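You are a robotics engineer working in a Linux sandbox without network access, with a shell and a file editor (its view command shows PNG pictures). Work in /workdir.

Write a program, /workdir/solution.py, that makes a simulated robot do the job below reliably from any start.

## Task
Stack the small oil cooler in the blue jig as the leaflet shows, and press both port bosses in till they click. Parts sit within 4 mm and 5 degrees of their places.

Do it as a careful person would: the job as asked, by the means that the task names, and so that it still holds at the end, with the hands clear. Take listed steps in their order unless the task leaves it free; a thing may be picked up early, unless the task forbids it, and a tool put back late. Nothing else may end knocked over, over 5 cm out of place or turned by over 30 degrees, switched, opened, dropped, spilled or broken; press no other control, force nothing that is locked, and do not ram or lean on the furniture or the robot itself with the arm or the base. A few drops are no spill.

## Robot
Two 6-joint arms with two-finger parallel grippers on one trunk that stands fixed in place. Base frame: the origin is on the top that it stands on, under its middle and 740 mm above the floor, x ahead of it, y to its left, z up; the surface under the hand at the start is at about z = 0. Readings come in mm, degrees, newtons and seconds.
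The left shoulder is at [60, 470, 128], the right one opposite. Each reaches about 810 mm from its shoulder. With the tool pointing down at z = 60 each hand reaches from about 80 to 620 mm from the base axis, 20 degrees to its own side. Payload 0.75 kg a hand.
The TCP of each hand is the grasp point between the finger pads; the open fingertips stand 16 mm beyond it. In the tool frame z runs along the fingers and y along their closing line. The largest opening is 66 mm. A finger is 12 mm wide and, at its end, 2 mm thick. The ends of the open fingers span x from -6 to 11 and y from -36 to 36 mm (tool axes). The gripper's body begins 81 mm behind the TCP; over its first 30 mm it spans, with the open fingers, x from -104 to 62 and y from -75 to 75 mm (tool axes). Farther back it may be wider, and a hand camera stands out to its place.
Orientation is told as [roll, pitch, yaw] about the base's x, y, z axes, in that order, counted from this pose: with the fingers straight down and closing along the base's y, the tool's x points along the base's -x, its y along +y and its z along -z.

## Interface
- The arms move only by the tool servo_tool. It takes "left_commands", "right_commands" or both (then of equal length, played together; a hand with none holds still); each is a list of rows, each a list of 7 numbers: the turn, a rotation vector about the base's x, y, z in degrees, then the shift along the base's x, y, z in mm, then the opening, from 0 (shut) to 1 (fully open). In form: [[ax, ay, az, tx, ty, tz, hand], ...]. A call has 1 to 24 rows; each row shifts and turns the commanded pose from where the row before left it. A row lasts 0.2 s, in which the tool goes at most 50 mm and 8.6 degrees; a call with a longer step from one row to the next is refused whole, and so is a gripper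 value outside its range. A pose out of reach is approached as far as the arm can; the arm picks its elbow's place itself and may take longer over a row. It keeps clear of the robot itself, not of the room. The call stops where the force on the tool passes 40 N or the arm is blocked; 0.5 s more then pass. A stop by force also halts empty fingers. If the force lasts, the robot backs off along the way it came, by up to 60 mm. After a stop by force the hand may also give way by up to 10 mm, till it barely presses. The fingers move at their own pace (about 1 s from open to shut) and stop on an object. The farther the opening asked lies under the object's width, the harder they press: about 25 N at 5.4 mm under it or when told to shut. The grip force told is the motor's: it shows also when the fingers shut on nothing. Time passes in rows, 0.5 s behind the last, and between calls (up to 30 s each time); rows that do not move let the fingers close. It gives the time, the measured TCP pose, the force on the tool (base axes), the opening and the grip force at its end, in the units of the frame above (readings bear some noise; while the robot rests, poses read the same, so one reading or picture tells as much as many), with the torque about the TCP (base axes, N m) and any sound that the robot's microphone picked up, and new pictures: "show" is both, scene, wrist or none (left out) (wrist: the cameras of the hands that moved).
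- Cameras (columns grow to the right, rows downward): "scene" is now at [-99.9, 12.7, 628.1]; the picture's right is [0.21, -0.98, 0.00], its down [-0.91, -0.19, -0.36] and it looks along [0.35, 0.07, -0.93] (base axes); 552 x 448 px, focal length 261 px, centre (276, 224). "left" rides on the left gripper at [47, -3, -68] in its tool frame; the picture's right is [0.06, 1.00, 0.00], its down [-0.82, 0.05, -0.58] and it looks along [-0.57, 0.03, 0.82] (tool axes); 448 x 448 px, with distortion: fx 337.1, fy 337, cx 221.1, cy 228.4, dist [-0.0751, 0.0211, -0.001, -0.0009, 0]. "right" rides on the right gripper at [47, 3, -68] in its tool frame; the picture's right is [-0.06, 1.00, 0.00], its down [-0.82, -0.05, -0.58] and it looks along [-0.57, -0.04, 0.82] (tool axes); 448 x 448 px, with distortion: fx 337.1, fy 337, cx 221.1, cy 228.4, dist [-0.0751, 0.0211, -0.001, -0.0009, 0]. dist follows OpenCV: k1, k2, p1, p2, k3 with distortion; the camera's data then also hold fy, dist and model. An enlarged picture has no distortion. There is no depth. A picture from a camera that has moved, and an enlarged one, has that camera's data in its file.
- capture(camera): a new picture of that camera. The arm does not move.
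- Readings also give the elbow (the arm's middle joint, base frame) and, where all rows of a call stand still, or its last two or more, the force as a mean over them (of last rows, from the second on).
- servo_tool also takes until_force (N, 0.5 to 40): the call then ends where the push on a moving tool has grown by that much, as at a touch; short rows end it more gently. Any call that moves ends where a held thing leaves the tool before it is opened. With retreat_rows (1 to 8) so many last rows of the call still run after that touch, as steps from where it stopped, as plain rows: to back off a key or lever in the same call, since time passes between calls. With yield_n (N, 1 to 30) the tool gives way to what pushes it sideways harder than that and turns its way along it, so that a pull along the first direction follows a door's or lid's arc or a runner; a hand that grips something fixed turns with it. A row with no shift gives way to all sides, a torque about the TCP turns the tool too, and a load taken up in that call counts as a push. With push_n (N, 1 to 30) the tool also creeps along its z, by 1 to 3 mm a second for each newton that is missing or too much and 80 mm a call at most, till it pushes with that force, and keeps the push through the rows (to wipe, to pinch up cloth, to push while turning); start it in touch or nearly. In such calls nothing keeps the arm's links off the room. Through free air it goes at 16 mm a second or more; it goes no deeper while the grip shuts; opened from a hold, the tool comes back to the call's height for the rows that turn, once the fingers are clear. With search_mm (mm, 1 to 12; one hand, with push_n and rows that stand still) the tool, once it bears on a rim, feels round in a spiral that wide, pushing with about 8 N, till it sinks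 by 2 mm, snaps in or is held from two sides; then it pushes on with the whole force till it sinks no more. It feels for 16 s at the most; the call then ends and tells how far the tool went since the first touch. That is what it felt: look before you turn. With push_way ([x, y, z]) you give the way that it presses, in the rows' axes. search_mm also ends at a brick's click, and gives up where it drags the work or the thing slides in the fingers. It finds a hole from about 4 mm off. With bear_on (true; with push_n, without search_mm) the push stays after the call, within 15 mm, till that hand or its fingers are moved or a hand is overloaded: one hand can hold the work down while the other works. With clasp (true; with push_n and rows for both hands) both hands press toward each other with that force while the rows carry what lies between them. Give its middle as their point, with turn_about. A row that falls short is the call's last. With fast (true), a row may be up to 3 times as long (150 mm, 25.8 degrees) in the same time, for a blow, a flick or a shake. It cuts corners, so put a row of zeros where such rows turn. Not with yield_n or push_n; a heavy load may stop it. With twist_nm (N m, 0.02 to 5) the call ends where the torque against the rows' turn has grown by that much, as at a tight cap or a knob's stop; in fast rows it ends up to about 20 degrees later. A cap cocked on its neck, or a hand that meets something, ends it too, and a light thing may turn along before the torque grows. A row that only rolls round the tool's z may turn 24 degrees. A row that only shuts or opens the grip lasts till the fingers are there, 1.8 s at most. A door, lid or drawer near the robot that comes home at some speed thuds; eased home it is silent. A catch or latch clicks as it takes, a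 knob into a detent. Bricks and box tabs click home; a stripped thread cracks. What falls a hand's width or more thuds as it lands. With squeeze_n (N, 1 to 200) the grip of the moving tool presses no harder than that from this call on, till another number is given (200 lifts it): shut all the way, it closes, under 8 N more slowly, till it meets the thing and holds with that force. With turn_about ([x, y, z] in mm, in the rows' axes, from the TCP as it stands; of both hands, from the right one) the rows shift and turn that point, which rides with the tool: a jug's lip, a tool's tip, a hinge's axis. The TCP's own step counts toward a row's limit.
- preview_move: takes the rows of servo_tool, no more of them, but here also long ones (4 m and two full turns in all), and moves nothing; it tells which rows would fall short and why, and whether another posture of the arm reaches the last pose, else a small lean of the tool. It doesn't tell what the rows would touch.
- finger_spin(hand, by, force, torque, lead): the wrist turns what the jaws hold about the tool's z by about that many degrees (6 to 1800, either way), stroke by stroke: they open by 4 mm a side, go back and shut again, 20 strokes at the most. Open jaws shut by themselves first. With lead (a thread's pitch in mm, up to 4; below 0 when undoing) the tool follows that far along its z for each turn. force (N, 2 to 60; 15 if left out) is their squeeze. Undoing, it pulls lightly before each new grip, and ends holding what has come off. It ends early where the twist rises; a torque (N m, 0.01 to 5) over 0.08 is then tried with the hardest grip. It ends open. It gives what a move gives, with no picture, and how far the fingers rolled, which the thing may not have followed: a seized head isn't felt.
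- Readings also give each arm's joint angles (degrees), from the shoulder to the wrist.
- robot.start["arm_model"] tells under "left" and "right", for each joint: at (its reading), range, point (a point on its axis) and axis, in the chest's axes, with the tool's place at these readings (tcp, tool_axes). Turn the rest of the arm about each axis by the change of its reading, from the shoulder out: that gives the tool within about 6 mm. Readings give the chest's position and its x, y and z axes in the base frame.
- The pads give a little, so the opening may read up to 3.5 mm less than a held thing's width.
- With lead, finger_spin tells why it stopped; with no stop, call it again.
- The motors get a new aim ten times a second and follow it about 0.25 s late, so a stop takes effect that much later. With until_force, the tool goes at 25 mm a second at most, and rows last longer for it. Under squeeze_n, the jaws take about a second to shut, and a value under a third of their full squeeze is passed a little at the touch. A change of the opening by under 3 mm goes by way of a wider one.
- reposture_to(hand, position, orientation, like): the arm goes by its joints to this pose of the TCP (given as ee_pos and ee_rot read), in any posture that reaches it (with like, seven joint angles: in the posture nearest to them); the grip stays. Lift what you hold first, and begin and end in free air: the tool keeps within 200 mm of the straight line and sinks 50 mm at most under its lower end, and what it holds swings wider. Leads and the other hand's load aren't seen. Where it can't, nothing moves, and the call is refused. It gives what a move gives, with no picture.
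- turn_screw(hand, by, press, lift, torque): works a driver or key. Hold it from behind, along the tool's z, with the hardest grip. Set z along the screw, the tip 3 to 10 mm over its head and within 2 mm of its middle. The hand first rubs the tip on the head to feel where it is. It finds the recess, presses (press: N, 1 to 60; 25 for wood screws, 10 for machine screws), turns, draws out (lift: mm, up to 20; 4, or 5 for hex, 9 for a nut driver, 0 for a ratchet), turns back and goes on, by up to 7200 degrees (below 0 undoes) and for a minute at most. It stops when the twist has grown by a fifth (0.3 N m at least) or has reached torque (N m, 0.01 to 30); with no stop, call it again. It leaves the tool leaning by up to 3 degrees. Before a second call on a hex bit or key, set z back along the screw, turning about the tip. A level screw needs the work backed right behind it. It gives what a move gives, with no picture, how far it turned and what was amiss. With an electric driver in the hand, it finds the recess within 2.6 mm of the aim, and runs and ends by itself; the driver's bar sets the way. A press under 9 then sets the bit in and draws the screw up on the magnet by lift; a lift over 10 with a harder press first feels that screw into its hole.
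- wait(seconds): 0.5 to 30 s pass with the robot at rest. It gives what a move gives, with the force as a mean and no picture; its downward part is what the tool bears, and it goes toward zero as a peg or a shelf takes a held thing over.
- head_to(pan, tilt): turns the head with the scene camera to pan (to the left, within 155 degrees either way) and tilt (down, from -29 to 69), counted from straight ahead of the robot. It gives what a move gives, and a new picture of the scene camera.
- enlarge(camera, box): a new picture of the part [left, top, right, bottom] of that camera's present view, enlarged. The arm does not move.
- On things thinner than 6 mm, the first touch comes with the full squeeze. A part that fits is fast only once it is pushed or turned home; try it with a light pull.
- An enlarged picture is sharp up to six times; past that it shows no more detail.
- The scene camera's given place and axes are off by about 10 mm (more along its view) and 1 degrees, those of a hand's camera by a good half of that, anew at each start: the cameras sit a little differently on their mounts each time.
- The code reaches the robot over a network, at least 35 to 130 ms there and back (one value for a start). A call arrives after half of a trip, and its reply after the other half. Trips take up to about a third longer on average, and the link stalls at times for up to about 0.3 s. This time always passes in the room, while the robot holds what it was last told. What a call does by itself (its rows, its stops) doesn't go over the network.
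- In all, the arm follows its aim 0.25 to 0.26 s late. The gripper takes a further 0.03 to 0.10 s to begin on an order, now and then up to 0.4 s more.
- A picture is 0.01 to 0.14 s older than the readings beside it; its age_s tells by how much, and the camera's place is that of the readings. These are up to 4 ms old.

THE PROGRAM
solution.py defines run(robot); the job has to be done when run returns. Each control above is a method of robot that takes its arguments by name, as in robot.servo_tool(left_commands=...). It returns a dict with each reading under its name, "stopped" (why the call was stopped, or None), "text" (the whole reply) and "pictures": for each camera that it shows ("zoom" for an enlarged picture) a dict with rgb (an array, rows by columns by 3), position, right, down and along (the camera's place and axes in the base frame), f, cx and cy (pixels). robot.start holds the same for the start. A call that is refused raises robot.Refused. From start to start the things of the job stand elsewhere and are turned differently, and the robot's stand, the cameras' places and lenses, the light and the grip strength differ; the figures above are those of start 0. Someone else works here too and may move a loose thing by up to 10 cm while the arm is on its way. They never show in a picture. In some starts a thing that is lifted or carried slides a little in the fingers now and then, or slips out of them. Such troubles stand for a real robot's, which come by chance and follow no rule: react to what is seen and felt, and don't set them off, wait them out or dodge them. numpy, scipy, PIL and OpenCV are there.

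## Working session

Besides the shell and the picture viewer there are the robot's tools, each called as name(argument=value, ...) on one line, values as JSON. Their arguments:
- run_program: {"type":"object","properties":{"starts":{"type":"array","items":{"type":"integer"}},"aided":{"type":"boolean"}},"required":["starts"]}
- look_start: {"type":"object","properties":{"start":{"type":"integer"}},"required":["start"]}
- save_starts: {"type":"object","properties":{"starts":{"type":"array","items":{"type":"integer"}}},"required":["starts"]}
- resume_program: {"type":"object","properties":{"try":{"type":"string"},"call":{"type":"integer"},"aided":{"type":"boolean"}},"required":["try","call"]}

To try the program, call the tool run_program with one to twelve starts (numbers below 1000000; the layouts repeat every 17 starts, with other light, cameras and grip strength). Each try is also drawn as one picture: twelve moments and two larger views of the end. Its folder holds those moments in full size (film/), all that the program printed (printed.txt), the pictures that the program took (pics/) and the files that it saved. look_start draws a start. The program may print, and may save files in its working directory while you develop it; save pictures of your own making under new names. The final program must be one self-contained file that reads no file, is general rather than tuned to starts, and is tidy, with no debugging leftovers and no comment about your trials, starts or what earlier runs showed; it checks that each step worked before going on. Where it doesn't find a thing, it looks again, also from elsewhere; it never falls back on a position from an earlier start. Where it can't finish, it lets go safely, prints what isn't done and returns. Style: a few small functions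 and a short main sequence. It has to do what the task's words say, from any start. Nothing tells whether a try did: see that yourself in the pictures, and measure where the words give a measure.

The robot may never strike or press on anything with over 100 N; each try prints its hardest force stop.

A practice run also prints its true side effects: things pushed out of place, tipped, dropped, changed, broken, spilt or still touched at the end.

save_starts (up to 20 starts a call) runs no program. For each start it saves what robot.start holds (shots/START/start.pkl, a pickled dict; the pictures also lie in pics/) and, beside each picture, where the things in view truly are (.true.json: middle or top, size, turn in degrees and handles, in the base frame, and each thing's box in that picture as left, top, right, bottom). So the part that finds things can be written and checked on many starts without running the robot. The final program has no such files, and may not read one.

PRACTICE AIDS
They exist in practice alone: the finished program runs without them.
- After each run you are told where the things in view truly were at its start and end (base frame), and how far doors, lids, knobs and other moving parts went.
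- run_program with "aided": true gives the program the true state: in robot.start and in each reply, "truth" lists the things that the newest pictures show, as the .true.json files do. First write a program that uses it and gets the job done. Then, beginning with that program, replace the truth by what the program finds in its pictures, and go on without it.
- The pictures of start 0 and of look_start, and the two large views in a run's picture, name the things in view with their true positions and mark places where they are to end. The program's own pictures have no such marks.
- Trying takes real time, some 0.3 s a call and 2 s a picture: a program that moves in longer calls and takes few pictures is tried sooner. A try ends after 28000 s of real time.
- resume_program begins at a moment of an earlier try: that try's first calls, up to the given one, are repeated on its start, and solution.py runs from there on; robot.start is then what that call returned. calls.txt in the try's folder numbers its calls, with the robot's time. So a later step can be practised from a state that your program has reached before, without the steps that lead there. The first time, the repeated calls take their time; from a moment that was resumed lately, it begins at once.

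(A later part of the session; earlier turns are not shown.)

```bash
cd /workdir; cat src/e_find.py src/g_bench.py src/i_act.py
```

```text
# ---------------------------------------------------------------- finding things

def level(m, z=0.0):
    return pose(m[0, 3], m[1, 3], z, rz=yaw_of(m))


def locate(shape, guess, views, span, turn, solids=(), spread=(3, 1, 1), cell=1.5, count=2, lifts=(0,)):
    """The best fit (share, pose) of a shape within span (mm) and turn (degrees) of a guess."""
    z = shape.edges[:, 2].mean()
    reach = np.hypot(*abs(shape.edges[:, :2]).max(0))
    step = min(8, 1.5 * cell / reach / DEG)
    turns = step * np.arange(-round(turn / step), round(turn / step) + 1) if len(shape.turns) > 1 else [0]
    fits = []
    for lift in lifts:
        start = pose(z=lift) @ guess
        plan = Plan(views, start[:2, 3], span + reach + np.ptp(shape.edges[:, 2]) + 5, start[2, 3] + z, cell, solids)
        fits += plan.search(shape.edges, start, span, turns, shape.solids, count, 6)
    best = 0.0, guess
    for _, start in sorted(fits, key=lambda fit: -fit[0])[:count + 1]:
        m, share, _ = refine(shape.edges, start, views, solids, shape.solids, (9, 9, *spread, 4), blur=1.6 * cell)
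        best = max(best, (share, m), key=lambda fit: fit[0])
    return best


def scan(shape, views, solids):
    """The likeliest places (share, pose) of a shape anywhere on the table."""
    low = shape.edges[shape.edges[:, 2] < 40]
    reach, found, starts = np.hypot(*shape.size[:2]) / 2, [], []
    for middle in itertools.product((300, 560) if shape is LEAFLET else (40, 300), (-390, -130, 130, 390)):
        plan = Plan(views, middle, 160 + reach, low[:, 2].mean(), 3 if reach > 50 else 1.5, solids)
        found += plan.search(low, pose(*middle), 135, shape.turns, shape.solids, 3, 25)
    for _, m in sorted(found, key=lambda fit: -fit[0]):
        if all(np.linalg.norm(m[:3, 3] - other[:3, 3]) > 22 for other in starts):
            starts.append(m)
    return [locate(shape, m, views, 22, 4, solids, (8, 1.5, 1.5), count=1) for m in starts[:7]]


def overlap(shape, m, other, n):
    """Whether the middle strip of one footprint runs into another footprint."""
    strip = np.outer(np.linspace(-0.4, 0.4, 9), (shape.size[0], 0, 0))
    return (abs(apply(inv(level(n)) @ level(m), strip)[:, :2]) < other.size[:2] / 2).all(1).any()


# ---------------------------------------------------------------- the bench as the head camera sees it

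BASES = np.array([(60, -470), (60, 470)])
ROBOT = ([block(HERE, 60, 60, 0, 900), block(HERE, 105, 105, 0, 30)]
         + [block(pose(*base), a, a, 0, z) for base in BASES for a, z in ((190, 12), (130, 160))])


class Thing:
    """A part with its last known pose; one that stands in a rack or in the jig keeps its pose within that."""

    def __init__(self, name, shape, local=None, rack=None):
        self.name, self.shape, self.local, self.rack = name, shape, local, rack

    @property
    def pose(self):
        return self.rack.pose @ self.local if self.rack else self.local

    def lay(self, m, rack=None):
        self.local, self.rack = inv(rack.pose) @ m if rack else m, rack

    def solids(self):
        return [s @ inv(self.pose) for s in self.shape.solids]

    def outline(self, view):
        return moved(self.pose, self.shape.outline(apply(inv(self.pose), view.camera[:3, 3])))


class Bench:
    def __init__(self, robot):
        self.robot, self.levelling = robot, HERE
        self.jig, self.leaflet = Thing("jig", JIG), Thing("leaflet", LEAFLET)
        self.tank, self.header, self.cover = Thing("lower tank", TANK), Thing("header plate", HEADER), Thing("upper tank", COVER)
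        self.bosses = [Thing(f"boss {i}", BOSS) for i in (1, 2)]
        self.racks = [Thing("tube rack", TUBE_RACK), Thing("fin rack", FIN_RACK)]
        self.tubes, self.plates, self.fins = (
            [Thing(f"{name} {i + 1}", shape, pose(x, 0, RACK_FLOOR), rack) for i, x in enumerate(places)]
            for name, shape, places, rack in (("tube", TUBE, RACK_TUBES, self.racks[0]),
                                              ("side plate", PLATE, RACK_PLATES, self.racks[0]),
                                              ("fin strip", FIN, RACK_FINS, self.racks[1])))
        self.loose = [self.tank, self.header, self.cover, *self.bosses]
        self.things = [self.jig, self.leaflet, *self.loose, *self.racks, *self.tubes, *self.plates, *self.fins]
        self.whole = None

    def known(self, but=()):
        """The things that stand at a known place, without some and what stands in those."""
        return [t for t in self.things if (t.rack or t).local is not None and t not in but and t.rack not in but]

    def solids(self, *but):
        return [s for t in self.known(but) for s in t.solids()]

    def group(self, thing):
        """A thing and what stands in it."""
        return [thing] + [t for t in self.things if t.rack is thing]

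    def outline(self, thing):
        """The shape of a thing together with what stands in it."""
        items = [(t.shape, t.local) for t in self.group(thing)[1:]]
        return joined(thing.shape, items) if items else thing.shape

    def fit_group(self, thing, view, solids, about, spread):
        """Fits a thing with all in it, as moving with the pose about; gives what fit gives."""
        group = self.group(thing)
        edges = moved(inv(about), np.vstack([t.outline(view) for t in group]))
        return fit(edges, about, view, solids + self.solids(thing), [s @ about for t in group for s in t.solids()], spread)

    def levelled(self, picture):
        view = View(picture)
        view.camera = self.levelling @ view.camera
        return view

    def zoom(self, points):
        """An enlarged picture that holds the points."""
        pixels, size = self.whole.project(np.array(points, float)), self.whole.size
        half = size / 2 * np.clip((np.ptp(pixels, axis=0) / size).max(), 1 / 6, 1)
        middle = np.clip((pixels.min(0) + pixels.max(0)) / 2, half, size - half)
        box = [int(round(v)) for v in (*(middle - half), *(middle + half))]
        return self.levelled(self.robot.enlarge(camera="scene", box=box)["pictures"]["zoom"])

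    def zoom_on(self, shape, m, margin=15):
        return self.zoom(apply(m, shape.corners + margin * np.sign(shape.corners - (0, 0, 1))))

    def overview(self):
        self.whole = self.levelled(self.robot.head_to(pan=0, tilt=69)["pictures"]["scene"])
        return [self.zoom(cloud((-110, 440), ys, [20])) for ys in ((-20, 490), (-490, 20))] + [self.whole]

    def find(self, things, views):
        """Looks for the things all over the table; the best fits take their places first."""
        shapes = {thing: self.outline(thing) for thing in things}
        fits = {shape: scan(shape, views, self.solids(*things)) for shape in set(shapes.values())}
        for thing in things:
            thing.local = None
        for share, m, thing in sorted([(*fit, t) for t in things for fit in fits[shapes[t]]], key=lambda fit: -fit[0]):
            if thing.local is None and share > (0.45 if thing in self.racks else 0.7) and not any(
                    overlap(thing.shape, m, t.shape, t.pose) or overlap(t.shape, t.pose, thing.shape, m)
                    for t in self.known([self.leaflet])):
                thing.lay(on_table(m, thing.shape, views[0].camera[:3, 3]))
        return [thing for thing in things if thing.local is None]

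    def survey(self):
        """Finds the jig, levels the camera by it, and finds all else; gives what is missing."""
        views = self.overview()
        share, m = max(scan(JIG, views, []), key=lambda fit: fit[0])
        if share < 0.6:
            return [self.jig]
        close = self.zoom(apply(m, JIG.corners * 1.1))
        m = refine(JIG.edges, m, [close], own=JIG.solids, spread=(20, 20, 20, 1, 1, 5), prior=level(m, m[2, 3]))[0]
        change = level(m) @ inv(m)
        self.levelling = change @ self.levelling
        for view in views:
            view.camera = change @ view.camera
        self.jig.lay(level(m))
        return [thing for group in ([self.leaflet], self.loose, self.racks) for thing in self.find(group, views)]


def on_table(m, shape, eye):
    """Slides a fitted pose along the line of sight down onto the table."""
    z = shape.edges[:, 2].mean()
    point = apply(m, (0, 0, z))
    return pose(*(eye + (point - eye) * (z - eye[2]) / (point[2] - eye[2]))[:2], rz=yaw_of(m))


# ---------------------------------------------------------------- looking, picking and placing

SLIPS = (2, 1, 2.3, 1, 5, 9), (4, 1, 5, 1, 3, 3)      # how far a part may turn, or slide, in the fingers


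def park(bench, hand):
    hand.opening = FULL_GAP
    travel(bench, hand, pose(320, hand.points[0, 1], 260, ry=15) @ DOWN)
    hand.work_at(None)


def stand_back(bench, hand):
    """Takes the hand out of the head camera's view of the jig."""
    roll = hand.joints[5]
    joints = hand.joints_for(pose(240, 0.68 * hand.points[0, 1], 280) @ DOWN)
    travel(bench, hand, hand.tool_at(np.r_[joints[:5], roll]))


def go_and_see(bench, hand, thing, yaw):
    """Takes the hand to where its camera sees the whole of a thing, and fits the thing's pose."""
    shape = bench.outline(thing)
    middle = apply(thing.pose, (0, 0, shape.edges[:, 2].mean()))
    for turn, pitch, distance in itertools.product((0, 35, -35, 180), (-10, 0, -25, 15, -40), (2.3, 2.9)):
        sight = hand.eye[:3, 3] + (distance + shape.size[0] / 400) * (TIP - hand.eye[:3, 3])
        tool = pose(*middle, rz=yaw + turn) @ pose(ry=-pitch) @ DOWN @ pose(*-sight)
        joints = posture(hand, tool)
        if (joints is not None and clearance(apply(tool, hand.outside()), ROBOT + bench.solids()) > 25
                and robot_allows(hand, sweep([hand.joints, joints], 30))):
            travel(bench, hand, tool)
            return locate(shape, thing.pose, [hand.view()], 30, 7, hand.solids() + bench.solids(thing), (8, 3, 3),
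                          lifts=(-12, 0, 12))
    raise Trouble(f"no view of the {thing.name}")


def accept(hand, thing, share, seen):
    """Takes over the pose in which the hand's camera has seen a thing on the table."""
    if share < (0.35 if thing.shape in (TUBE_RACK, FIN_RACK) else 0.5):
        raise Trouble(f"the {thing.name} is not where it was")
    hand.correct(seen, level(seen))
    thing.lay(level(seen))


def learn_jig(bench, hand):
    """Ties the hand's readings to the jig's place."""
    hand.work_at(bench.jig)
    yaw = yaw_of(bench.jig.pose @ pose(rz=0 if (bench.jig.pose[1, 0] < 0) == (hand.side == "left") else 180))
    share, seen = go_and_see(bench, hand, bench.jig, yaw)
    if share < 0.4:
        raise Trouble(f"the {hand.side} hand does not see the jig")
    hand.correct(seen, bench.jig.pose)


def slide_out(bench, thing):
    """The shortest slide that frees a part which lies close in at an arm's base."""
    def cost(shift):
        corners = apply(thing.pose, thing.shape.corners) + shift
        near = np.linalg.norm(corners[:, None, :2] - BASES, axis=2).min()
        return np.linalg.norm(shift) + 5 * max(0, 128 - near) + 5 * max(0, 6 - clearance(corners, bench.solids(thing)))

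    return np.zeros(3) if thing.rack else min(cloud(range(-48, 49, 8), range(-48, 49, 8), [0]), key=cost)


def pick(bench, hand, thing, grasp):
    base = thing.rack or thing
    hand.opening = FULL_GAP
    if not hand.work_at(base):
        accept(hand, base, *go_and_see(bench, hand, base, yaw_of(thing.pose)))
    depth = thing.shape.size[2] - apply(grasp, TIP)[2]
    travel(bench, hand, raised(thing.pose @ grasp, depth + 45))
    hand.move(raised(thing.pose @ grasp, depth + 18))
    about = raised(thing.pose, thing.shape.size[2])
    seen, share, _ = bench.fit_group(base, hand.view(), hand.solids(), about, (5, 5, 3, 1, 1, 2))
    accept(hand, base, share, seen @ inv(about) @ base.pose)
    tool, slide = thing.pose @ grasp, slide_out(bench, thing)
    hand.opening = opening_for(thing.shape)
    hand.move(raised(tool, depth + 6), 60)
    hand.settle(raised(tool, depth + 6), TIP, (1.5, 1.5, 4, 1, 1, 1))
    hand.move(tool, 60)
    hand.settle(tool, TIP, (1, 1, 1.2, 0.8, 0.8, 0.8))
    before = thing.pose
    hand.grip(0)
    dbg(hand, 'gripped')
    if abs(hand.gap - thing.shape.size[1] + 1) > 4:
        raise Trouble(f"the fingers missed the {thing.name}")
    hand.thing, hand.hold = thing, inv(hand.tool) @ before
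    thing.lay(None)
    if slide.any():
        hand.move(pose(*slide[:2], 2) @ hand.tool, 40, free=False)
    track = hand.straight(raised(hand.tool, 28), 50)
    hand.follow(track + hand.straight(raised(hand.tool, CARRY - before[2, 3]), 150, track[-1]))
    dbg(hand, 'lifted')


def see_held(hand, view, *spreads):
    """Measures how the part sits in the fingers, by wider searches where the first fits badly; gives the covariance."""
    shape, pads = hand.thing.shape, pose(*apply(inv(hand.hold), PAD))
    edges = moved(inv(pads), shape.outline(apply(inv(hand.load), view.camera[:3, 3])))
    guess, best = hand.load @ pads, (None, 0.25, covariance(spreads[0]))
    for spread in spreads:
        found = fit(edges, guess, view, hand.solids(), [s @ pads for s in shape.solids], spread) if best[1] < 0.75 else best
        if found[1] > best[1] + 0.06:
            best, hand.hold = found, inv(hand.tool) @ found[0] @ inv(pads)
    lever = np.eye(6)
    lever[:3, 3:] = np.cross(np.eye(3), pads[:3, 3]) * DEG
    return lever @ best[2] @ lever.T


def measure(bench, hand, spread, slips=()):
    """Finds where the held part is over the jig, by the hand's camera and then by the head's."""
    shape, view = hand.thing.shape, hand.view()
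    doubt = see_held(hand, view, (1, 0.5, 1, 0.5, 1, 0.5), *slips)
    load = hand.load
    seen, share, rest = bench.fit_group(bench.jig, view, hand.solids() + [s @ inv(load) for s in shape.solids], load, spread)
    if share > 0.35:
        hand.correct(seen, load)
    doubt += (rest if share > 0.35 else covariance(spread)) + covariance((0.4, 0.4, 0.4, 0.2, 0.2, 0.2))
    load, view = hand.load, bench.zoom_on(shape, hand.load)
    seen, share, _ = fit(shape.outline(apply(inv(load), view.camera[:3, 3])), load, view,
                         hand.solids(True) + bench.solids(), shape.solids, doubt)
    if share > 0.3:
        hand.correct(load, seen)


def align(bench, hand, goal, allowed):
    """Brings the held part to a pose, measuring anew till it is seen there."""
    allowed = np.array(allowed)
    for _ in range(4):
        hand.settle(goal @ inv(hand.hold), hand.hold[:3, 3], 0.75 * allowed)
        measure(bench, hand, (1.2, 1.2, 1, 0.4, 0.4, 0.4))
        dbg(hand, 'hover', goal)
        if abs(offset(hand.load, goal) / allowed).max() < 1:
            break


def lower(hand, seat, height, speed):
    """Lowers the held part to a height over its seat; gives the height that it has got to."""
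    hand.move(raised(seat, height) @ inv(hand.hold), speed, free=False)
    dbg(hand, f'lowered {height}', seat)
    return (hand.load - seat)[2, 3]


def place(bench, hand, seat, entry, height, drop=0):
    thing = hand.thing
    see_held(hand, hand.view(), (2, 1, 2, 1, 2.5, 1))
    hand.work_at(bench.jig)
    above = raised(seat, height - seat[2, 3])
    travel(bench, hand, above @ inv(hand.hold))
    see_held(hand, hand.view(), (1, 0.5, 1, 0.5, 1, 0.5), *SLIPS)
    hand.settle(above @ inv(hand.hold), hand.hold[:3, 3], (2.5, 2.5, 4, 2, 2, 2))
    for attempt in range(4):
        hand.move(raised(seat, entry + 14) @ inv(hand.hold))
        measure(bench, hand, (4, 4, 3, 1.2, 1.2, 1.5), SLIPS if attempt else ())
        dbg(hand, 'first', raised(seat, entry + 14))
        hand.move(raised(seat, entry + 4) @ inv(hand.hold), 60)
        align(bench, hand, raised(seat, entry + 4), (1, 1, 2, 0.9, 0.9, 1.2))
        if any(lower(hand, seat, entry - depth, 25) < max(entry - 4, 2) for depth in (8, 14)):
            break
    else:
        raise Trouble(f"the {thing.name} does not go in")
    lower(hand, seat, drop or -2, 50)
    hand.grip(opening_for(thing.shape))
    hand.thing = None
    thing.lay(seat, bench.jig)
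    hand.move(raised(hand.tool, seat[2, 3] + max(thing.shape.size[2], entry) + 20 - apply(hand.tool, TIP)[2]), 80)


def check(bench, hand, thing):
    stand_back(bench, hand)
    seat = thing.pose
    share, seen = locate(thing.shape, seat, [bench.zoom_on(thing.shape, seat)], 8, 2, bench.solids(thing), (0.5, 0.5, 0.5), 0.7)
    note(thing.name, 'placed', round(share, 2), twist(inv(seat) @ seen))
    if thing.shape in (TANK, HEADER, COVER) and share > 0.6:
        thing.lay(level(seen, seat[2, 3]), bench.jig)


def fit_in(bench, hands, things, seat, entry, drop=0):
    things = sorted([t for t in things if t.rack is not bench.jig], key=lambda t: t.pose[1, 3])
    thing, hand, grasp, turn, height = choose(bench, hands, things[::max(1, len(things) - 1)], raised(seat, drop))
    note('==', thing.name, hand.side, -twist(grasp @ DOWN)[4].round(), apply(grasp, PAD), turn, height)
    for other in hands:
        if other is not hand and other.place:
            park(bench, other)
    if bench.jig not in hand.fixes and hand.place is not bench.jig:
        learn_jig(bench, hand)
    pick(bench, hand, thing, grasp)
    place(bench, hand, seat @ pose(rz=turn), entry, height, drop)
    check(bench, hand, thing)
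```

```bash
cd /workdir; cat src/j_main.py src/x_dbg.py src/x_exp.py build.py ed.py fits.py; cat dev.py explib.py mont.py
```

```text
def steps(bench):
    """The leaflet's steps: (parts to take from, seat, height of the seat's mouth, height to let go at)."""
    yield [bench.tank], raised(bench.jig.pose, JIG_FLOOR), 16, 0
    tank = bench.tank.pose if bench.tank.pose[1, 0] > 0 else bench.tank.pose @ pose(rz=180)
    for things, places in ((bench.tubes, TUBE_SLOTS), (bench.plates, PLATE_SLOTS)):
        for x in places:
            yield things, tank @ pose(x, 0, 30 - SLOT_DEPTH), SLOT_DEPTH, 0
    for x in FIN_GAPS[::-1]:
        yield bench.fins, tank @ pose(x, 0, 30), 94, 28
    yield [bench.header], tank @ pose(z=110), 14, 0
    yield [bench.cover], raised(bench.header.pose, HEADER_FLOOR), 5, 0


def prepare(robot):
    bench, hands = Bench(robot), [Hand(robot, side) for side in ("left", "right")]
    for hand in hands:
        park(bench, hand)
        note(hand.find_fingers())
    note([t.name for t in bench.survey()])
    return bench, hands


def run(robot):
    bench, hands = prepare(robot)
    for i, step in enumerate(steps(bench)):
        if i == 12: break
        checkpoint(bench, hands, i)
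        fit_in(bench, hands, *step)

# ---- development only
import sys,os,pickle,time,traceback,io; sys.path.insert(0,'/workdir')
from explib import Log
np.set_printoptions(precision=1,suppress=True,linewidth=200)
_log=open('log.txt','w'); _n=[0]; _rb=[None]
def note(*a):
    print(len(_rb[0].log)-1 if _rb[0] else '',*a,file=_log,flush=True)
def dbg(hand,tag,want=None):
    r=hand.reply; s=hand.side
    note(tag,'t',r['time'],'gap',hand.gap,'F',r[s+'_wrist_force'],*(() if want is None else ('err',twist(inv(want)@hand.load))),'fix',hand.shift,hand.bias[3:],hand.sounds)
os.makedirs('fits',exist_ok=True); os.makedirs('state',exist_ok=True)
_refine,_locate,_scan,_fit=refine,locate,scan,fit; _depth=[0]
def _save(kind,edges,guess,m,share,views,solids,own,extra,sd=''):
    _n[0]+=1; v=views[0]; who=sys._getframe(2).f_code.co_name
    note(f'  fit{_n[0]:03d}',who,round(share,2),twist(inv(guess)@m),sd)
    pickle.dump(dict(kind=kind,who=who,edges=np.float32(edges),guess=guess,m=m,share=share,solids=np.float32(solids),own=own,extra=extra,png=cv2.imencode('.jpg',v.rgb,[cv2.IMWRITE_JPEG_QUALITY,98,cv2.IMWRITE_JPEG_SAMPLING_FACTOR,cv2.IMWRITE_JPEG_SAMPLING_FACTOR_444])[1],camera=v.camera,focal=v.focal,centre=v.centre,dist=v.dist),open(f'fits/{_n[0]:03d}.pkl','wb'))
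def refine(edges,guess,views,solids=(),own=(),*a,**k):
    r=_refine(edges,guess,views,solids,own,*a,**k)
    if not _depth[0] and sys._getframe(1).f_code.co_name not in('<listcomp>','find_fingers'): _save('refine',edges,guess,r[0],r[1],views,solids,own,(a,k))
    return r
def fit(edges,guess,view,solids,own,spread):
    _depth[0]+=1; r=_fit(edges,guess,view,solids,own,spread); _depth[0]-=1
    if not _depth[0]: _save('fit',edges,guess,r[0],r[1],[view],solids,own,spread,np.sqrt(np.diag(r[2])))
    return r
def locate(shape,guess,views,span,turn,solids=(),*a,**k):
    _depth[0]+=1; r=_locate(shape,guess,views,span,turn,solids,*a,**k); _depth[0]-=1
    if not _depth[0]: _save('locate',shape.edges,guess,r[1],r[0],views,solids,shape.solids,(span,turn,a,k))
    return r
def scan(*a,**k):
    _depth[0]+=1; r=_scan(*a,**k); _depth[0]-=1; note('scan',a[0].size,[round(float(s),2) for s in np.sort([s for s,m in r])[::-1][:3]]); return r
def _named(): return {k:v for k,v in globals().items() if isinstance(v,Shape) or k in('Bench','Hand','Thing','View')}
class _P(pickle.Pickler):
    def persistent_id(s,o):
        if o is _rb[0]: return 'robot'
        if isinstance(o,(Shape,type)):
            for k,v in s.names.items():
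                if v is o: return k
class _U(pickle.Unpickler):
    def persistent_load(s,k): return _rb[0] if k=='robot' else globals()[k]
def checkpoint(bench,hands,tag):
    bench.whole.lab=bench.whole.slopes=None
    p=_P(open(f'state/{tag}.pkl','wb')); p.names=_named(); p.dump((bench,hands)); note('checkpoint',tag)
def restore(run,tag): return _U(open(f'/workdir/runs/{run}/state/{tag}.pkl','rb')).load()
_run=run
def run(robot):
    _rb[0]=rb=Log(robot); rb.note=note; t=time.process_time()
    try: _run(rb)
    except Exception: note(traceback.format_exc()); print(traceback.format_exc()[-300:])
    note('cpu',round(time.process_time()-t)); rb.save()

def run(robot):
    bench, hands = Bench(robot), [Hand(robot, side) for side in ("left", "right")]
    for hand in hands:
        park(bench, hand); hand.find_fingers()
    print([t.name for t in bench.survey()])
    os.makedirs('keep',exist_ok=True)
    for h,thing in ((0,bench.tubes[2]),(0,bench.plates[0]),(0,bench.bosses[0]),(1,bench.fins[3]),(1,bench.header),(1,bench.cover)):
      try:
        hand,other=hands[h],hands[1-h]; s=np.sign(hand.points[0,1])
        way=choose(bench,[hand],thing,pose(190,s*70,230,rz=90))
        if not way: print('no way',thing.name); continue
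        _,grasp,turn,height=way
        rack,local=thing.rack,thing.local
        pick(bench,hand,thing,grasp,150); back=hand.tool; home=(rack.pose@local if rack else None)
        if not rack: home=pose(z=-(back@hand.hold)[2,3])@back@hand.hold
        print(thing.name,hand.gap,see_held(bench,hand))
        for k,(yaw,pitch) in enumerate(((90,55),(15,55),(90,90),(30,85))):
            if (thing.shape in (TUBE,PLATE,FIN,BOSS)) and k==3: continue
            spot=pose(190,s*70,230,rz=-s*yaw)
            travel(bench,hand,spot@inv(hand.hold))
            sight=other.eye[:3,3]+other.eye[:3,2]*200-other.eye[:3,1]*40
            travel(bench,other,pose(190,s*70,235,rz=s*90)@pose(ry=-pitch)@DOWN@pose(*-sight))
            v=other.view(); c=v.project(apply(hand.tool@hand.hold,(0,0,10)))
            w=220 if thing.shape.size[0]>100 else 90
            c=np.clip(c,w,448-w)
            p=robot.enlarge(camera=other.side,box=[int(c[0]-w),int(c[1]-w),int(c[0]+w),int(c[1]+w)])['pictures']['zoom']
            pickle.dump(p,open(f"keep/{thing.name.split()[0]}{k}.pkl",'wb'))
            if thing.shape.size[0]>100:
                c=np.clip(v.project(apply(hand.tool@hand.hold,(55,0,0))),100,348); w=100
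                p=robot.enlarge(camera=other.side,box=[int(c[0]-w),int(c[1]-w),int(c[0]+w),int(c[1]+w)])['pictures']['zoom']
                pickle.dump(p,open(f"keep/{thing.name.split()[0]}{k}b.pkl",'wb'))
        park(bench,other)
        travel(bench,hand,back); hand.move(raised(home,26)@inv(hand.hold)); hand.settle(raised(home,24)@inv(hand.hold),hand.hold[:3,3])
        hand.move(home@inv(hand.hold),40,free=False); hand.grip(66); hand.thing=None; thing.rack,thing.local=rack,local if rack else home
        hand.move(raised(hand.tool,80)); park(bench,hand)
      except Trouble as e: print(thing.name,e)
import sys,glob
parts=sorted(glob.glob('/workdir/src/[a-w]_*.py'))+[f'/workdir/src/{p}.py' for p in sys.argv[1:]]
open('/workdir/solution.py','w').write(''.join(open(p).read() for p in parts))
def sub(f,a,b,n=1):
    p='/workdir/src/'+f; s=open(p).read(); assert a in s,(f,a); open(p,'w').write(s.replace(a,b,n))
def swap(f,name,new):
    """replace a def (top-level or method) by new text"""
    import re
    p='/workdir/src/'+f; s=open(p).read()
    m=re.search(r'^( *)def '+name+r'\(',s,re.M); assert m,(f,name); ind=len(m.group(1))
    lines=s[m.start():].split('\n'); k=1
    while k<len(lines) and (not lines[k].strip() or len(lines[k])-len(lines[k].lstrip())>ind): k+=1
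    while not lines[k-1].strip(): k-=1
    open(p,'w').write(s[:m.start()]+'\n'.join(([new.strip('\n')] if new.strip() else [])+lines[k if new.strip() else k+(1 if ind else 2):]))
import sys
from dev import *
globals().update(load('a_geom','b_vision'))
from mont import mont
def getfit(run,n):
    d=pickle.load(open(glob.glob(f'runs/{run}*/fits/{n:03d}.pkl')[0] if '/' not in run else f'{run}/fits/{n:03d}.pkl','rb'))
    v=View(dict(rgb=cv2.imdecode(d['png'],1),f=d['focal'][0],fy=d['focal'][1],cx=d['centre'][0]+.5,cy=d['centre'][1]+.5,dist=d['dist']),d['camera']); d['view']=v; d['solids']=list(np.float64(d['solids'])); return d
def show(d,s=1.0,m=None,edges=None,raw=False):
    m=d['m'] if m is None else m; v=d['view']; e=d['edges'] if edges is None else edges
    im=draw(v,moved(m,e)[:0 if raw else None],d['solids']+[x@inv(m) for x in d['own']],s)
    return im
if __name__=='__main__':
    raw='raw' in sys.argv; a=[x for x in sys.argv[1:] if x!='raw']; run='runs/'+a[0]; cols=int(a[1]); s=float(a[2]); ims=[]
    for n in a[3:]:
        if ':' in n: run,n=n.split(':'); run='runs/'+run
        for k in range(int(n.split('-')[0]),int(n.split('-')[-1])+1):
            d=getfit(run,k); im=show(d,s,raw=raw); cv2.putText(im,f"{k} {d['who']} {d['share']:.2f}",(4,16),0,.5,(0,255,255),1); ims.append(im)
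    mont(ims,'tmp/a.png',cols)
import json,glob,os,pickle,numpy as np,cv2
np.set_printoptions(precision=2,suppress=True,linewidth=200)
def loadpic(f):
    d=json.load(open(f[:-4]+'.json')); d['rgb']=cv2.imread(f)[:,:,::-1].copy(); d['file']=f; return d
def pics(run): return sorted(glob.glob(run+'/pics/*.png'))
def load(*names):
    g={}
    for n in names: exec(compile(open(f'/workdir/src/{n}.py').read(),f'/workdir/src/{n}.py','exec'),g)
    return {k:v for k,v in g.items() if not k.startswith('__')}
def draw(view,edges,solids=(),s=2,col=(0,255,0),im=None):
    if im is None: im=cv2.resize(view.rgb[:,:,::-1],None,fx=s,fy=s,interpolation=cv2.INTER_CUBIC)
    e,p,n=view.sight(edges,solids)
    for u in p: cv2.circle(im,tuple(np.int32(((u+.5)*s-.5)*16)),12,col,-1,cv2.LINE_AA,4)
    return im
def rectify(view,m,z,hx,hy,s=6):
    X,Y=np.meshgrid(-hx+np.arange(2*hx*s)/s,hy-np.arange(2*hy*s)/s)
    P=np.stack([X,Y,X*0+z],-1)@m[:3,:3].T+m[:3,3]
    u=view.project(P).astype('f4'); im=cv2.remap(view.rgb[:,:,::-1],u,None,cv2.INTER_CUBIC)
    for k in range(-hx//10*10,hx,10):
        cv2.line(im,((k+hx)*s,0),((k+hx)*s,8),(0,255,0)); cv2.putText(im,str(k),((k+hx)*s-8,20),0,.35,(0,255,0))
    for k in range(-hy//10*10,hy,10):
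        cv2.line(im,(0,(hy-k)*s),(8,(hy-k)*s),(0,255,0)); cv2.putText(im,str(k),(10,(hy-k)*s+4),0,.35,(0,255,0))
    return im
def pnp(view,P,U):
    K=np.array([[view.focal[0],0,view.centre[0]],[0,view.focal[1],view.centre[1]],[0,0,1]])
    ok,r,t=cv2.solvePnP(np.float64(P),np.float64(U),K,view.dist,flags=cv2.SOLVEPNP_SQPNP)
    m=np.eye(4); m[:3,:3]=cv2.Rodrigues(r)[0]; m[:3,3]=t.ravel(); return view.camera@m
import numpy as np, json, pickle, time
from scipy.spatial.transform import Rotation as Rot
R0=np.diag([-1.,1,-1])
def rpy(r,p,y): return Rot.from_euler('xyz',[r,p,y],degrees=True).as_matrix()@R0
class Log:
    def __init__(s,robot):
        s.robot=robot; s.log=[('start',{},s.strip(robot.start))]; s.last=robot.start; s.Refused=robot.Refused; s.start=robot.start
    def strip(s,r):
        r=dict(r)
        if 'pictures' in r: r['pictures']={c:{k:v for k,v in p.items() if k!='rgb'} for c,p in r['pictures'].items()}
        return r
    def __getattr__(s,name):
        def f(**kw):
            t=time.time()
            r=getattr(s.robot,name)(**kw)
            q=s.strip(r); q['real']=time.time()-t
            s.log.append((name,kw,q))
            if 'left_ee_pos' in r: s.last=r
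            for l in r.get('text','').split('\n'):
                if 'note' in s.__dict__ and any(w in l for w in ('leant','heard','stopped in','out of reach, app')): s.note('!!',l[:200])
            return r
        return f
    def save(s): pickle.dump(s.log,open('log.pkl','wb'))
class Arm:
    def __init__(s,rb,side):
        s.rb=rb; s.side=side; s.p,s.R=s.read(); s.g=1
    def read(s):
        r=s.rb.last
        return np.array(r[s.side+'_ee_pos']), rpy(*r[s.side+'_ee_rot'])
    def go(s,p=None,R=None,g=None,step=30,hold=1,**kw):
        p=s.p if p is None else np.array(p,float); R=s.R if R is None else R; g=s.g if g is None else g
        d=p-s.p; w=Rot.from_matrix(R@s.R.T).as_rotvec(degrees=True)
        n=int(max(1,np.ceil(np.linalg.norm(d)/step),np.ceil(np.linalg.norm(w)/8)))
        rows=[[*map(float,w/n),*map(float,d/n),g]]*n+[[0,0,0,0,0,0,g]]*hold
        for i in range(0,len(rows),24):
            r=s.rb.servo_tool(**{s.side+'_commands':rows[i:i+24]},**kw)
            if r['stopped']: print('STOP',r['stopped']); break
        s.p,s.R,s.g=p,R,g
        return r
    def show(s,tag=''):
        p,R=s.read(); r=s.rb.last
        print(tag,s.side,'cmd',s.p.round(1),'err',(p-s.p).round(1),Rot.from_matrix(R@s.R.T).as_rotvec(degrees=True).round(1),'F',r[s.side+'_wrist_force'],'q',r[s.side+'_joint angles'],'gap',r[s.side+'_finger_gap'])
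import sys,cv2,numpy as np,os
def mont(files,out,cols=3,scale=1.0,label=True):
    ims=[]
    for f in files:
        im=cv2.imread(f) if isinstance(f,str) else f
        im=cv2.resize(im,None,fx=scale,fy=scale,interpolation=cv2.INTER_CUBIC if scale>1 else cv2.INTER_AREA)
        if label and isinstance(f,str): cv2.putText(im,os.path.basename(f)[:-4],(4,16),0,0.5,(0,255,255),1)
        ims.append(im)
    h=max(i.shape[0] for i in ims); w=max(i.shape[1] for i in ims)
    ims=[cv2.copyMakeBorder(i,0,h-i.shape[0],0,w-i.shape[1],0) for i in ims]
    while len(ims)%cols: ims.append(ims[0]*0)
    cv2.imwrite(out,np.vstack([np.hstack(ims[i:i+cols]) for i in range(0,len(ims),cols)]))
if __name__=='__main__':
    mont(sys.argv[4:],sys.argv[1],int(sys.argv[2]),float(sys.argv[3]))
```

```bash
cd /workdir; for s in 14 8 2 15; do echo "--- $s"; grep -E "==|first|lowered|placed|!!" runs/017_start$s/log.txt | tail -22 | cut -c1-220; tail -5 runs/017_start$s/printed.txt | cut -c1-200; done; ls runs/017_start8 runs/017_start8/state; df -h /workdir | tail -1
```

```text
--- 14
11 == lower tank left 10.0 [-22.   0.  17.] 0 42.0
42 first t 72.4 gap 53.6 F [1.3, -4.1, -3.9] err [ 0.2  3.4  1.4  0.1 -0.1 -0.2] fix [12.5 -6.   3.8] [ 0.9 -1.4 -1. ] 
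47 lowered 8 t 77.8 gap 53.6 F [-1.0, 3.8, -1.7] err [-0.7 -0.3 10.2 -0.   0.1 -0.1] fix [12.5 -5.8  3.6] [ 0.9 -1.5 -1. ] 
48 lowered -2 t 79.8 gap 53.6 F [-1.6, 8.2, -1.6] err [-0.5 -0.8  1.3 -0.1 -0.2 -0.1] fix [12.5 -5.8  3.6] [ 0.9 -1.5 -1. ] 
54 lower tank placed 0.59 [-0.1  0.1 -0.1  0.4 -0.6 -0.3]
55 == tube 6 left 30.0 [ 0.  0. 76.] 180 58.0
78 first t 123.1 gap 34.2 F [-0.4, -0.4, -2.7] err [ 2.2  2.  -1.1 -0.3  0.6 -0.2] fix [ 16.4 -12.7   7. ] [ 1.1 -0.1 -1.1] 
84 lowered 14.0 t 129.7 gap 34.2 F [0.3, -1.9, 1.4] err [ 0.8 -0.5 17.1 -0.  -0.5 -0.2] fix [ 15.9 -10.8   6.2] [ 1.2 -0.4 -1.1] 
85 lowered -2 t 131.7 gap 34.2 F [1.3, -4.7, 1.2] err [ 1.1  0.2  1.8  0.2 -0.5 -0.3] fix [ 15.9 -10.8   6.2] [ 1.2 -0.4 -1.1] 
90 tube 6 placed 0.94 [-0.7 -0.2 -0.  -0.1  0.  -0.4]
91 == tube 1 right 30.0 [ 0.  0. 76.] 0 152.0
    ~~~~~~^^^^^^^^^^^^^^^^^^^^^^^^^^^^^^^^^^^^^
  File "solution.py", line 885, in travel
    raise Trouble(f"the {hand.side} arm has no way there")
<run_path>.Trouble: the right arm has no way there

--- 8
173 tube 4 placed 0.94 [ 0.1  0.9 -0.  -0.1 -0.  -0.1]
174 == tube 5 left -0.0 [ 0.  0. 76.] 180 152.0
191 first t 270.6 gap 34.6 F [-1.9, 1.0, 0.1] err [ 0.2 -0.7  2.9  0.1 -0.2 -0.1] fix [11.2 -7.  -4.1] [-0.4  1.2 -2.9] 
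195 lowered 14.0 t 275.1 gap 34.6 F [0.2, -2.5, 1.4] err [ 0.5  0.4 14.6  0.2 -0.1 -0.2] fix [10.9 -6.8 -4.1] [-0.5  1.1 -2.9] 
196 lowered -2 t 277.2 gap 34.6 F [0.6, -2.2, 6.7] err [ 0.8  0.2 -0.7  0.2 -0.2 -0.2] fix [10.9 -6.8 -4.1] [-0.5  1.1 -2.9] 
201 tube 5 placed 0.94 [ 0.2  0.6 -0.  -0.1 -0.  -0.1]
202 == tube 6 left -0.0 [ 0.  0. 76.] 180 152.0
219 first t 309.1 gap 34.3 F [0.2, 1.1, 0.4] err [-0.8  1.3 -0.1 -0.  -0.3 -0.7] fix [11.5 -5.4 -3.7] [-0.5  0.9 -3.1] 
224 lowered 14.0 t 315.2 gap 34.3 F [0.3, -0.1, 0.8] err [ 0.4 -0.3 14.6 -0.2 -0.2 -0.2] fix [11.1 -8.3 -3.9] [-0.6  1.4 -2.8] 
225 lowered -2 t 317.1 gap 34.3 F [0.8, -2.7, 1.7] err [ 0.7 -0.4 -0.7  0.  -0.2 -0.2] fix [11.1 -8.3 -3.9] [-0.6  1.4 -2.8] 
230 tube 6 placed 0.94 [-0.1  0.3 -0.  -0.1 -0.  -0.1]
231 == side plate 1 left 20.0 [ 0.  0. 76.] 180 152.0
248 first t 349.6 gap 34.9 F [-0.4, -2.7, 0.6] err [ 1.2 -1.1  2.1 -0.2 -0.7  0.4] fix [10.8 -8.5 -3.5] [-0.2  1.6 -2.4] 
253 lowered 14.0 t 354.8 gap 34.9 F [-0.8, 3.7, -2.1] err [ 0.3 -0.4 15.   0.  -0.1  0.1] fix [ 9.9 -7.5 -4. ] [-0.5  1.2 -2.3] 
254 lowered -2 t 356.8 gap 34.9 F [0.8, 4.1, 1.2] err [ 0.3 -0.9  0.4  0.  -0.3 -0.3] fix [ 9.9 -7.5 -4. ] [-0.5  1.2 -2.3] 
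259 side plate 1 placed 0.87 [-0.  -0.4  0.   0.  -0.  -0.7]
260 == side plate 2 left -0.0 [ 0.  0. 76.] 180 152.0
279 first t 393.4 gap 34.9 F [0.4, -2.2, 0.5] err [-0.1  2.   0.8  0.3  0.4 -0.7] fix [10.7 -7.9 -3.8] [-0.7  1.2 -2.6] 
284 lowered 14.0 t 399.6 gap 34.9 F [0.5, 0.9, -0.3] err [-0.2 -0.1 14.1  0.1 -0.1 -0.1] fix [10.8 -8.2 -3.4] [-0.7  1.4 -2.7] 
285 lowered -2 t 401.5 gap 34.9 F [-0.4, -4.0, 10.6] err [ 0.6  0.   0.2  0.  -0.3 -0.1] fix [10.8 -8.2 -3.4] [-0.7  1.4 -2.7] 
290 side plate 2 placed 0.9 [ 0.1  0.4  0.   0.   0.  -0.5]
291 == fin strip 7 right 20.0 [ 0.  0. 75.] 0 152.0
    ~~~~~~^^^^^^^^^^^^^^^^^^^^^^^^^^^^^^^^^^^^^
  File "solution.py", line 885, in travel
    raise Trouble(f"the {hand.side} arm has no way there")
<run_path>.Trouble: the right arm has no way there

--- 2
195 tube 4 placed 0.94 [ 0.7 -0.1 -0.  -0.   0.  -0.8]
196 == tube 5 left 10.0 [ 0.  0. 76.] 180 152.0
214 first t 323.1 gap 34.3 F [-0.8, 0.7, 0.5] err [-2.1 -2.3  2.3 -0.1 -0.2 -0.4] fix [16.5 20.5  3.4] [ 4.   1.9 -0.6] 
220 lowered 14.0 t 331.1 gap 34.3 F [0.6, -4.8, 1.4] err [ 1.2  0.2 15.9  0.1 -0.2  0.1] fix [15.8 16.3  3.8] [ 3.9  2.7 -0.5] 
221 lowered -2 t 333.1 gap 34.3 F [0.2, -1.7, 5.7] err [ 1.7  0.4  0.   0.  -0.2 -0.2] fix [15.8 16.3  3.8] [ 3.9  2.7 -0.5] 
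226 tube 5 placed 0.94 [ 0.8  0.4 -0.  -0.1  0.  -0.5]
227 == tube 6 left -0.0 [ 0.  0. 76.] 180 152.0
245 first t 370.0 gap 34.6 F [0.5, 0.8, -1.6] err [-4.7 -1.6 -0.8  0.  -0.8  0. ] fix [14.8 19.8  2.4] [ 3.8  2.  -0.5] 
251 lowered 14.0 t 378.4 gap 34.6 F [0.5, 0.7, -0.4] err [ 0.8 -0.6 14.  -0.1 -0.2 -0.1] fix [15.1 19.2  2.9] [ 3.8  2.1 -0.4] 
252 lowered -2 t 380.4 gap 34.6 F [0.6, -2.3, 3.7] err [ 0.5 -0.5 -1.1 -0.1 -0.3 -0.1] fix [15.1 19.2  2.9] [ 3.8  2.1 -0.4] 
257 tube 6 placed 0.94 [ 0.6 -0.3 -0.  -0.1 -0.  -0.5]
258 == side plate 1 left 30.0 [ 0.  0. 91.] 180 152.0
278 first t 420.5 gap 34.7 F [0.3, 0.4, -0.3] err [-4.4 -0.6 -2.5  0.1  0.3 -0.4] fix [15.5 17.6  4.8] [ 3.6  2.9 -0.4] 
283 lowered 14.0 t 426.6 gap 34.7 F [-0.1, -2.6, 2.6] err [ 0.6 -0.  18.2 -0.1 -0.4  0. ] fix [15.5 17.6  4.6] [ 3.5  2.9 -0.3] 
284 lowered 8.0 t 428.4 gap 34.7 F [0.5, -4.2, 0.9] err [-0.2 -0.4 10.4 -0.1 -0.4  0. ] fix [15.5 17.6  4.6] [ 3.5  2.9 -0.3] 
285 lowered -2 t 430.1 gap 34.7 F [0.0, 1.8, 0.9] err [-0.3 -0.2  2.9 -0.  -0.6 -0.1] fix [15.5 17.6  4.6] [ 3.5  2.9 -0.3] 
290 side plate 1 placed 0.9 [ 2.  -1.2 -0.   0.   0.  -0.4]
291 == side plate 2 left -0.0 [ 0.  0. 91.] 180 152.0
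312 first t 475.4 gap 35.0 F [1.0, -2.2, 0.5] err [ 2.7 -5.1 -1.2 -1.8 -2.1  0. ] fix [15.2 18.3  2.8] [ 3.8  2.3 -0.5] 
319 lowered 14.0 t 484.9 gap 35.0 F [-0.3, -0.1, -0.4] err [ 0.2 -0.1 14.6 -0.1 -0.1 -0.2] fix [15.3 19.2  2.7] [ 3.9  2.1 -0.3] 
320 lowered -2 t 487.0 gap 35.0 F [-0.7, 2.2, 3.1] err [ 0.3 -0.1 -0.2 -0.1 -0.3  0. ] fix [15.3 19.2  2.7] [ 3.9  2.1 -0.3] 
325 side plate 2 placed 0.81 [ 0.4 -0.5  0.   0.   0.  -1.8]
                                       ~~~~~~^^^^^^^^^^^^^^^^^^^^^^^^^^^^^^^^^^^^^^^^^^^^^^^^^^^^^^^^^^^^^^^^^^^^^
  File "solution.py", line 928, in choose
    raise Trouble(f"no hand can take the {things[0].name} to its place")
<run_path>.Trouble: no hand can take the fin strip 1 to its place

--- 15
185 first t 265.2 gap 34.6 F [0.3, -2.0, 1.7] err [-0.8 -0.1  0.1 -0.1 -0.2 -0. ] fix [ 6.6 -6.1  0.1] [-2.   0.3 -2.2] 
191 lowered 14.0 t 272.6 gap 34.6 F [2.2, -7.7, 1.1] err [-0.7  0.2 12.9 -0.   0.1  0. ] fix [  6.  -10.    0.4] [-2.3  1.  -2.1] 
192 lowered -2 t 274.5 gap 34.6 F [0.8, -1.6, 5.5] err [ 0.7  0.2 -0.7 -0.  -0.2  0. ] fix [  6.  -10.    0.4] [-2.3  1.  -2.1] 
197 tube 5 placed 0.94 [-0.6 -0.  -0.  -0.1 -0.   0. ]
198 == tube 6 left -0.0 [ 0.  0. 76.] 180 152.0
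214 first t 306.0 gap 34.8 F [-0.1, -0.5, 0.4] err [-1.2  0.7 -0.3 -0.3  0.2 -0.6] fix [ 7.2 -9.3  0.3] [-2.   0.9 -2.3] 
218 lowered 14.0 t 310.7 gap 34.8 F [-0.7, 2.0, -1.4] err [-0.2  0.  14.1  0.   0.1  0.1] fix [  6.1 -11.1   0.5] [-2.4  1.3 -2.1] 
219 lowered -2 t 312.7 gap 34.8 F [0.5, 1.5, 4.3] err [ 0.   0.2 -0.7  0.1 -0.   0.1] fix [  6.1 -11.1   0.5] [-2.4  1.3 -2.1] 
224 tube 6 placed 0.94 [-0.3 -0.1 -0.  -0.1 -0.   0. ]
225 == side plate 1 left 20.0 [ 0.  0. 76.] 180 152.0
243 first t 345.8 gap 35.0 F [0.8, -4.0, 2.0] err [-0.  -2.1  0.3 -0.4 -0.1  0.1] fix [  6.  -10.2  -0.7] [-1.8  0.7 -2.1] 
270 lowered 14.0 t 373.0 gap 35.0 F [0.1, -4.4, 9.4] err [ 6.4  2.2 22.6  0.3 -1.5  0.2] fix [  6.3 -12.6   0.8] [-2.1  1.6 -2.2] 
271 lowered 8.0 t 374.9 gap 35.0 F [2.0, -5.1, 11.5] err [ 9.5  2.5 22.2  0.5 -2.4  0.2] fix [  6.3 -12.6   0.8] [-2.1  1.6 -2.2] 
274 first t 376.7 gap 35.0 F [-0.6, 5.0, -3.1] err [-8.1 -0.4 -1.1 -0.6  9.6  0.1] fix [  6.5 -22.8   0.7] [-2.5  3.2 -1.9] 
297 lowered 14.0 t 399.6 gap 35.0 F [0.0, -2.2, 8.1] err [ 6.9 -0.1 23.9  0.  -1.5  0.2] fix [  7.  -25.3   7.6] [-2.9  4.9 -1.4] 
298 lowered 8.0 t 401.5 gap 34.9 F [-0.6, 0.0, 10.5] err [ 9.4  0.4 23.5  0.2 -2.4  0.3] fix [  7.  -25.3   7.6] [-2.9  4.9 -1.4] 
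301 first t 403.3 gap 34.7 F [1.0, -1.1, -1.7] err [-4.1 -0.3 -1.2 -0.4  2.6 -0. ] fix [  0.6 -10.9  -2.6] [-3.4 -0.   0.7] 
312 lowered 14.0 t 414.4 gap 35.0 F [-0.1, 1.5, 3.4] err [ 4.9  0.5 22.6  0.2 -1.4  0.3] fix [  5.8 -12.2  -0.4] [-1.6  1.5 -2.9] 
313 lowered 8.0 t 416.2 gap 35.0 F [-1.5, 1.0, 7.3] err [ 7.1  0.8 22.2  0.  -1.9  0.5] fix [  5.8 -12.2  -0.4] [-1.6  1.5 -2.9] 
316 first t 417.9 gap 35.0 F [-0.1, -2.7, -1.2] err [-1.8  0.4  0.9 -0.2  3.3  3.3] fix [ -4.8   1.6 -11. ] [-4.5 -4.2  3.6] 
331 lowered 14.0 t 432.0 gap 35.0 F [0.9, -2.6, 6.5] err [ 6.3 -0.4 26.   0.  -1.6  0.3] fix [ 2.9 -0.5 -7.9] [ 0.5 -3.1 -3.7] 
332 lowered 8.0 t 434.0 gap 35.0 F [0.8, -4.7, 12.3] err [ 8.8  0.2 25.8  0.1 -2.5  0.4] fix [ 2.9 -0.5 -7.9] [ 0.5 -3.1 -3.7] 
    ~~~~~^^^^^^^^^^^^^^^^^^^^^^^^^^^^^^^^^^^^^^^^^^^^^^^^^^^^^^^^
  File "solution.py", line 1089, in place
    raise Trouble(f"the {thing.name} does not go in")
<run_path>.Trouble: the side plate 1 does not go in

runs/017_start8:
calls.txt
film
film.png
fits
log.pkl
log.txt
pics
printed.txt
solution.py
state

runs/017_start8/state:
0.pkl
1.pkl
2.pkl
3.pkl
4.pkl
5.pkl
6.pkl
7.pkl
8.pkl
9.pkl
/dev/vda        252G  2.1G   80G   3% /
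```

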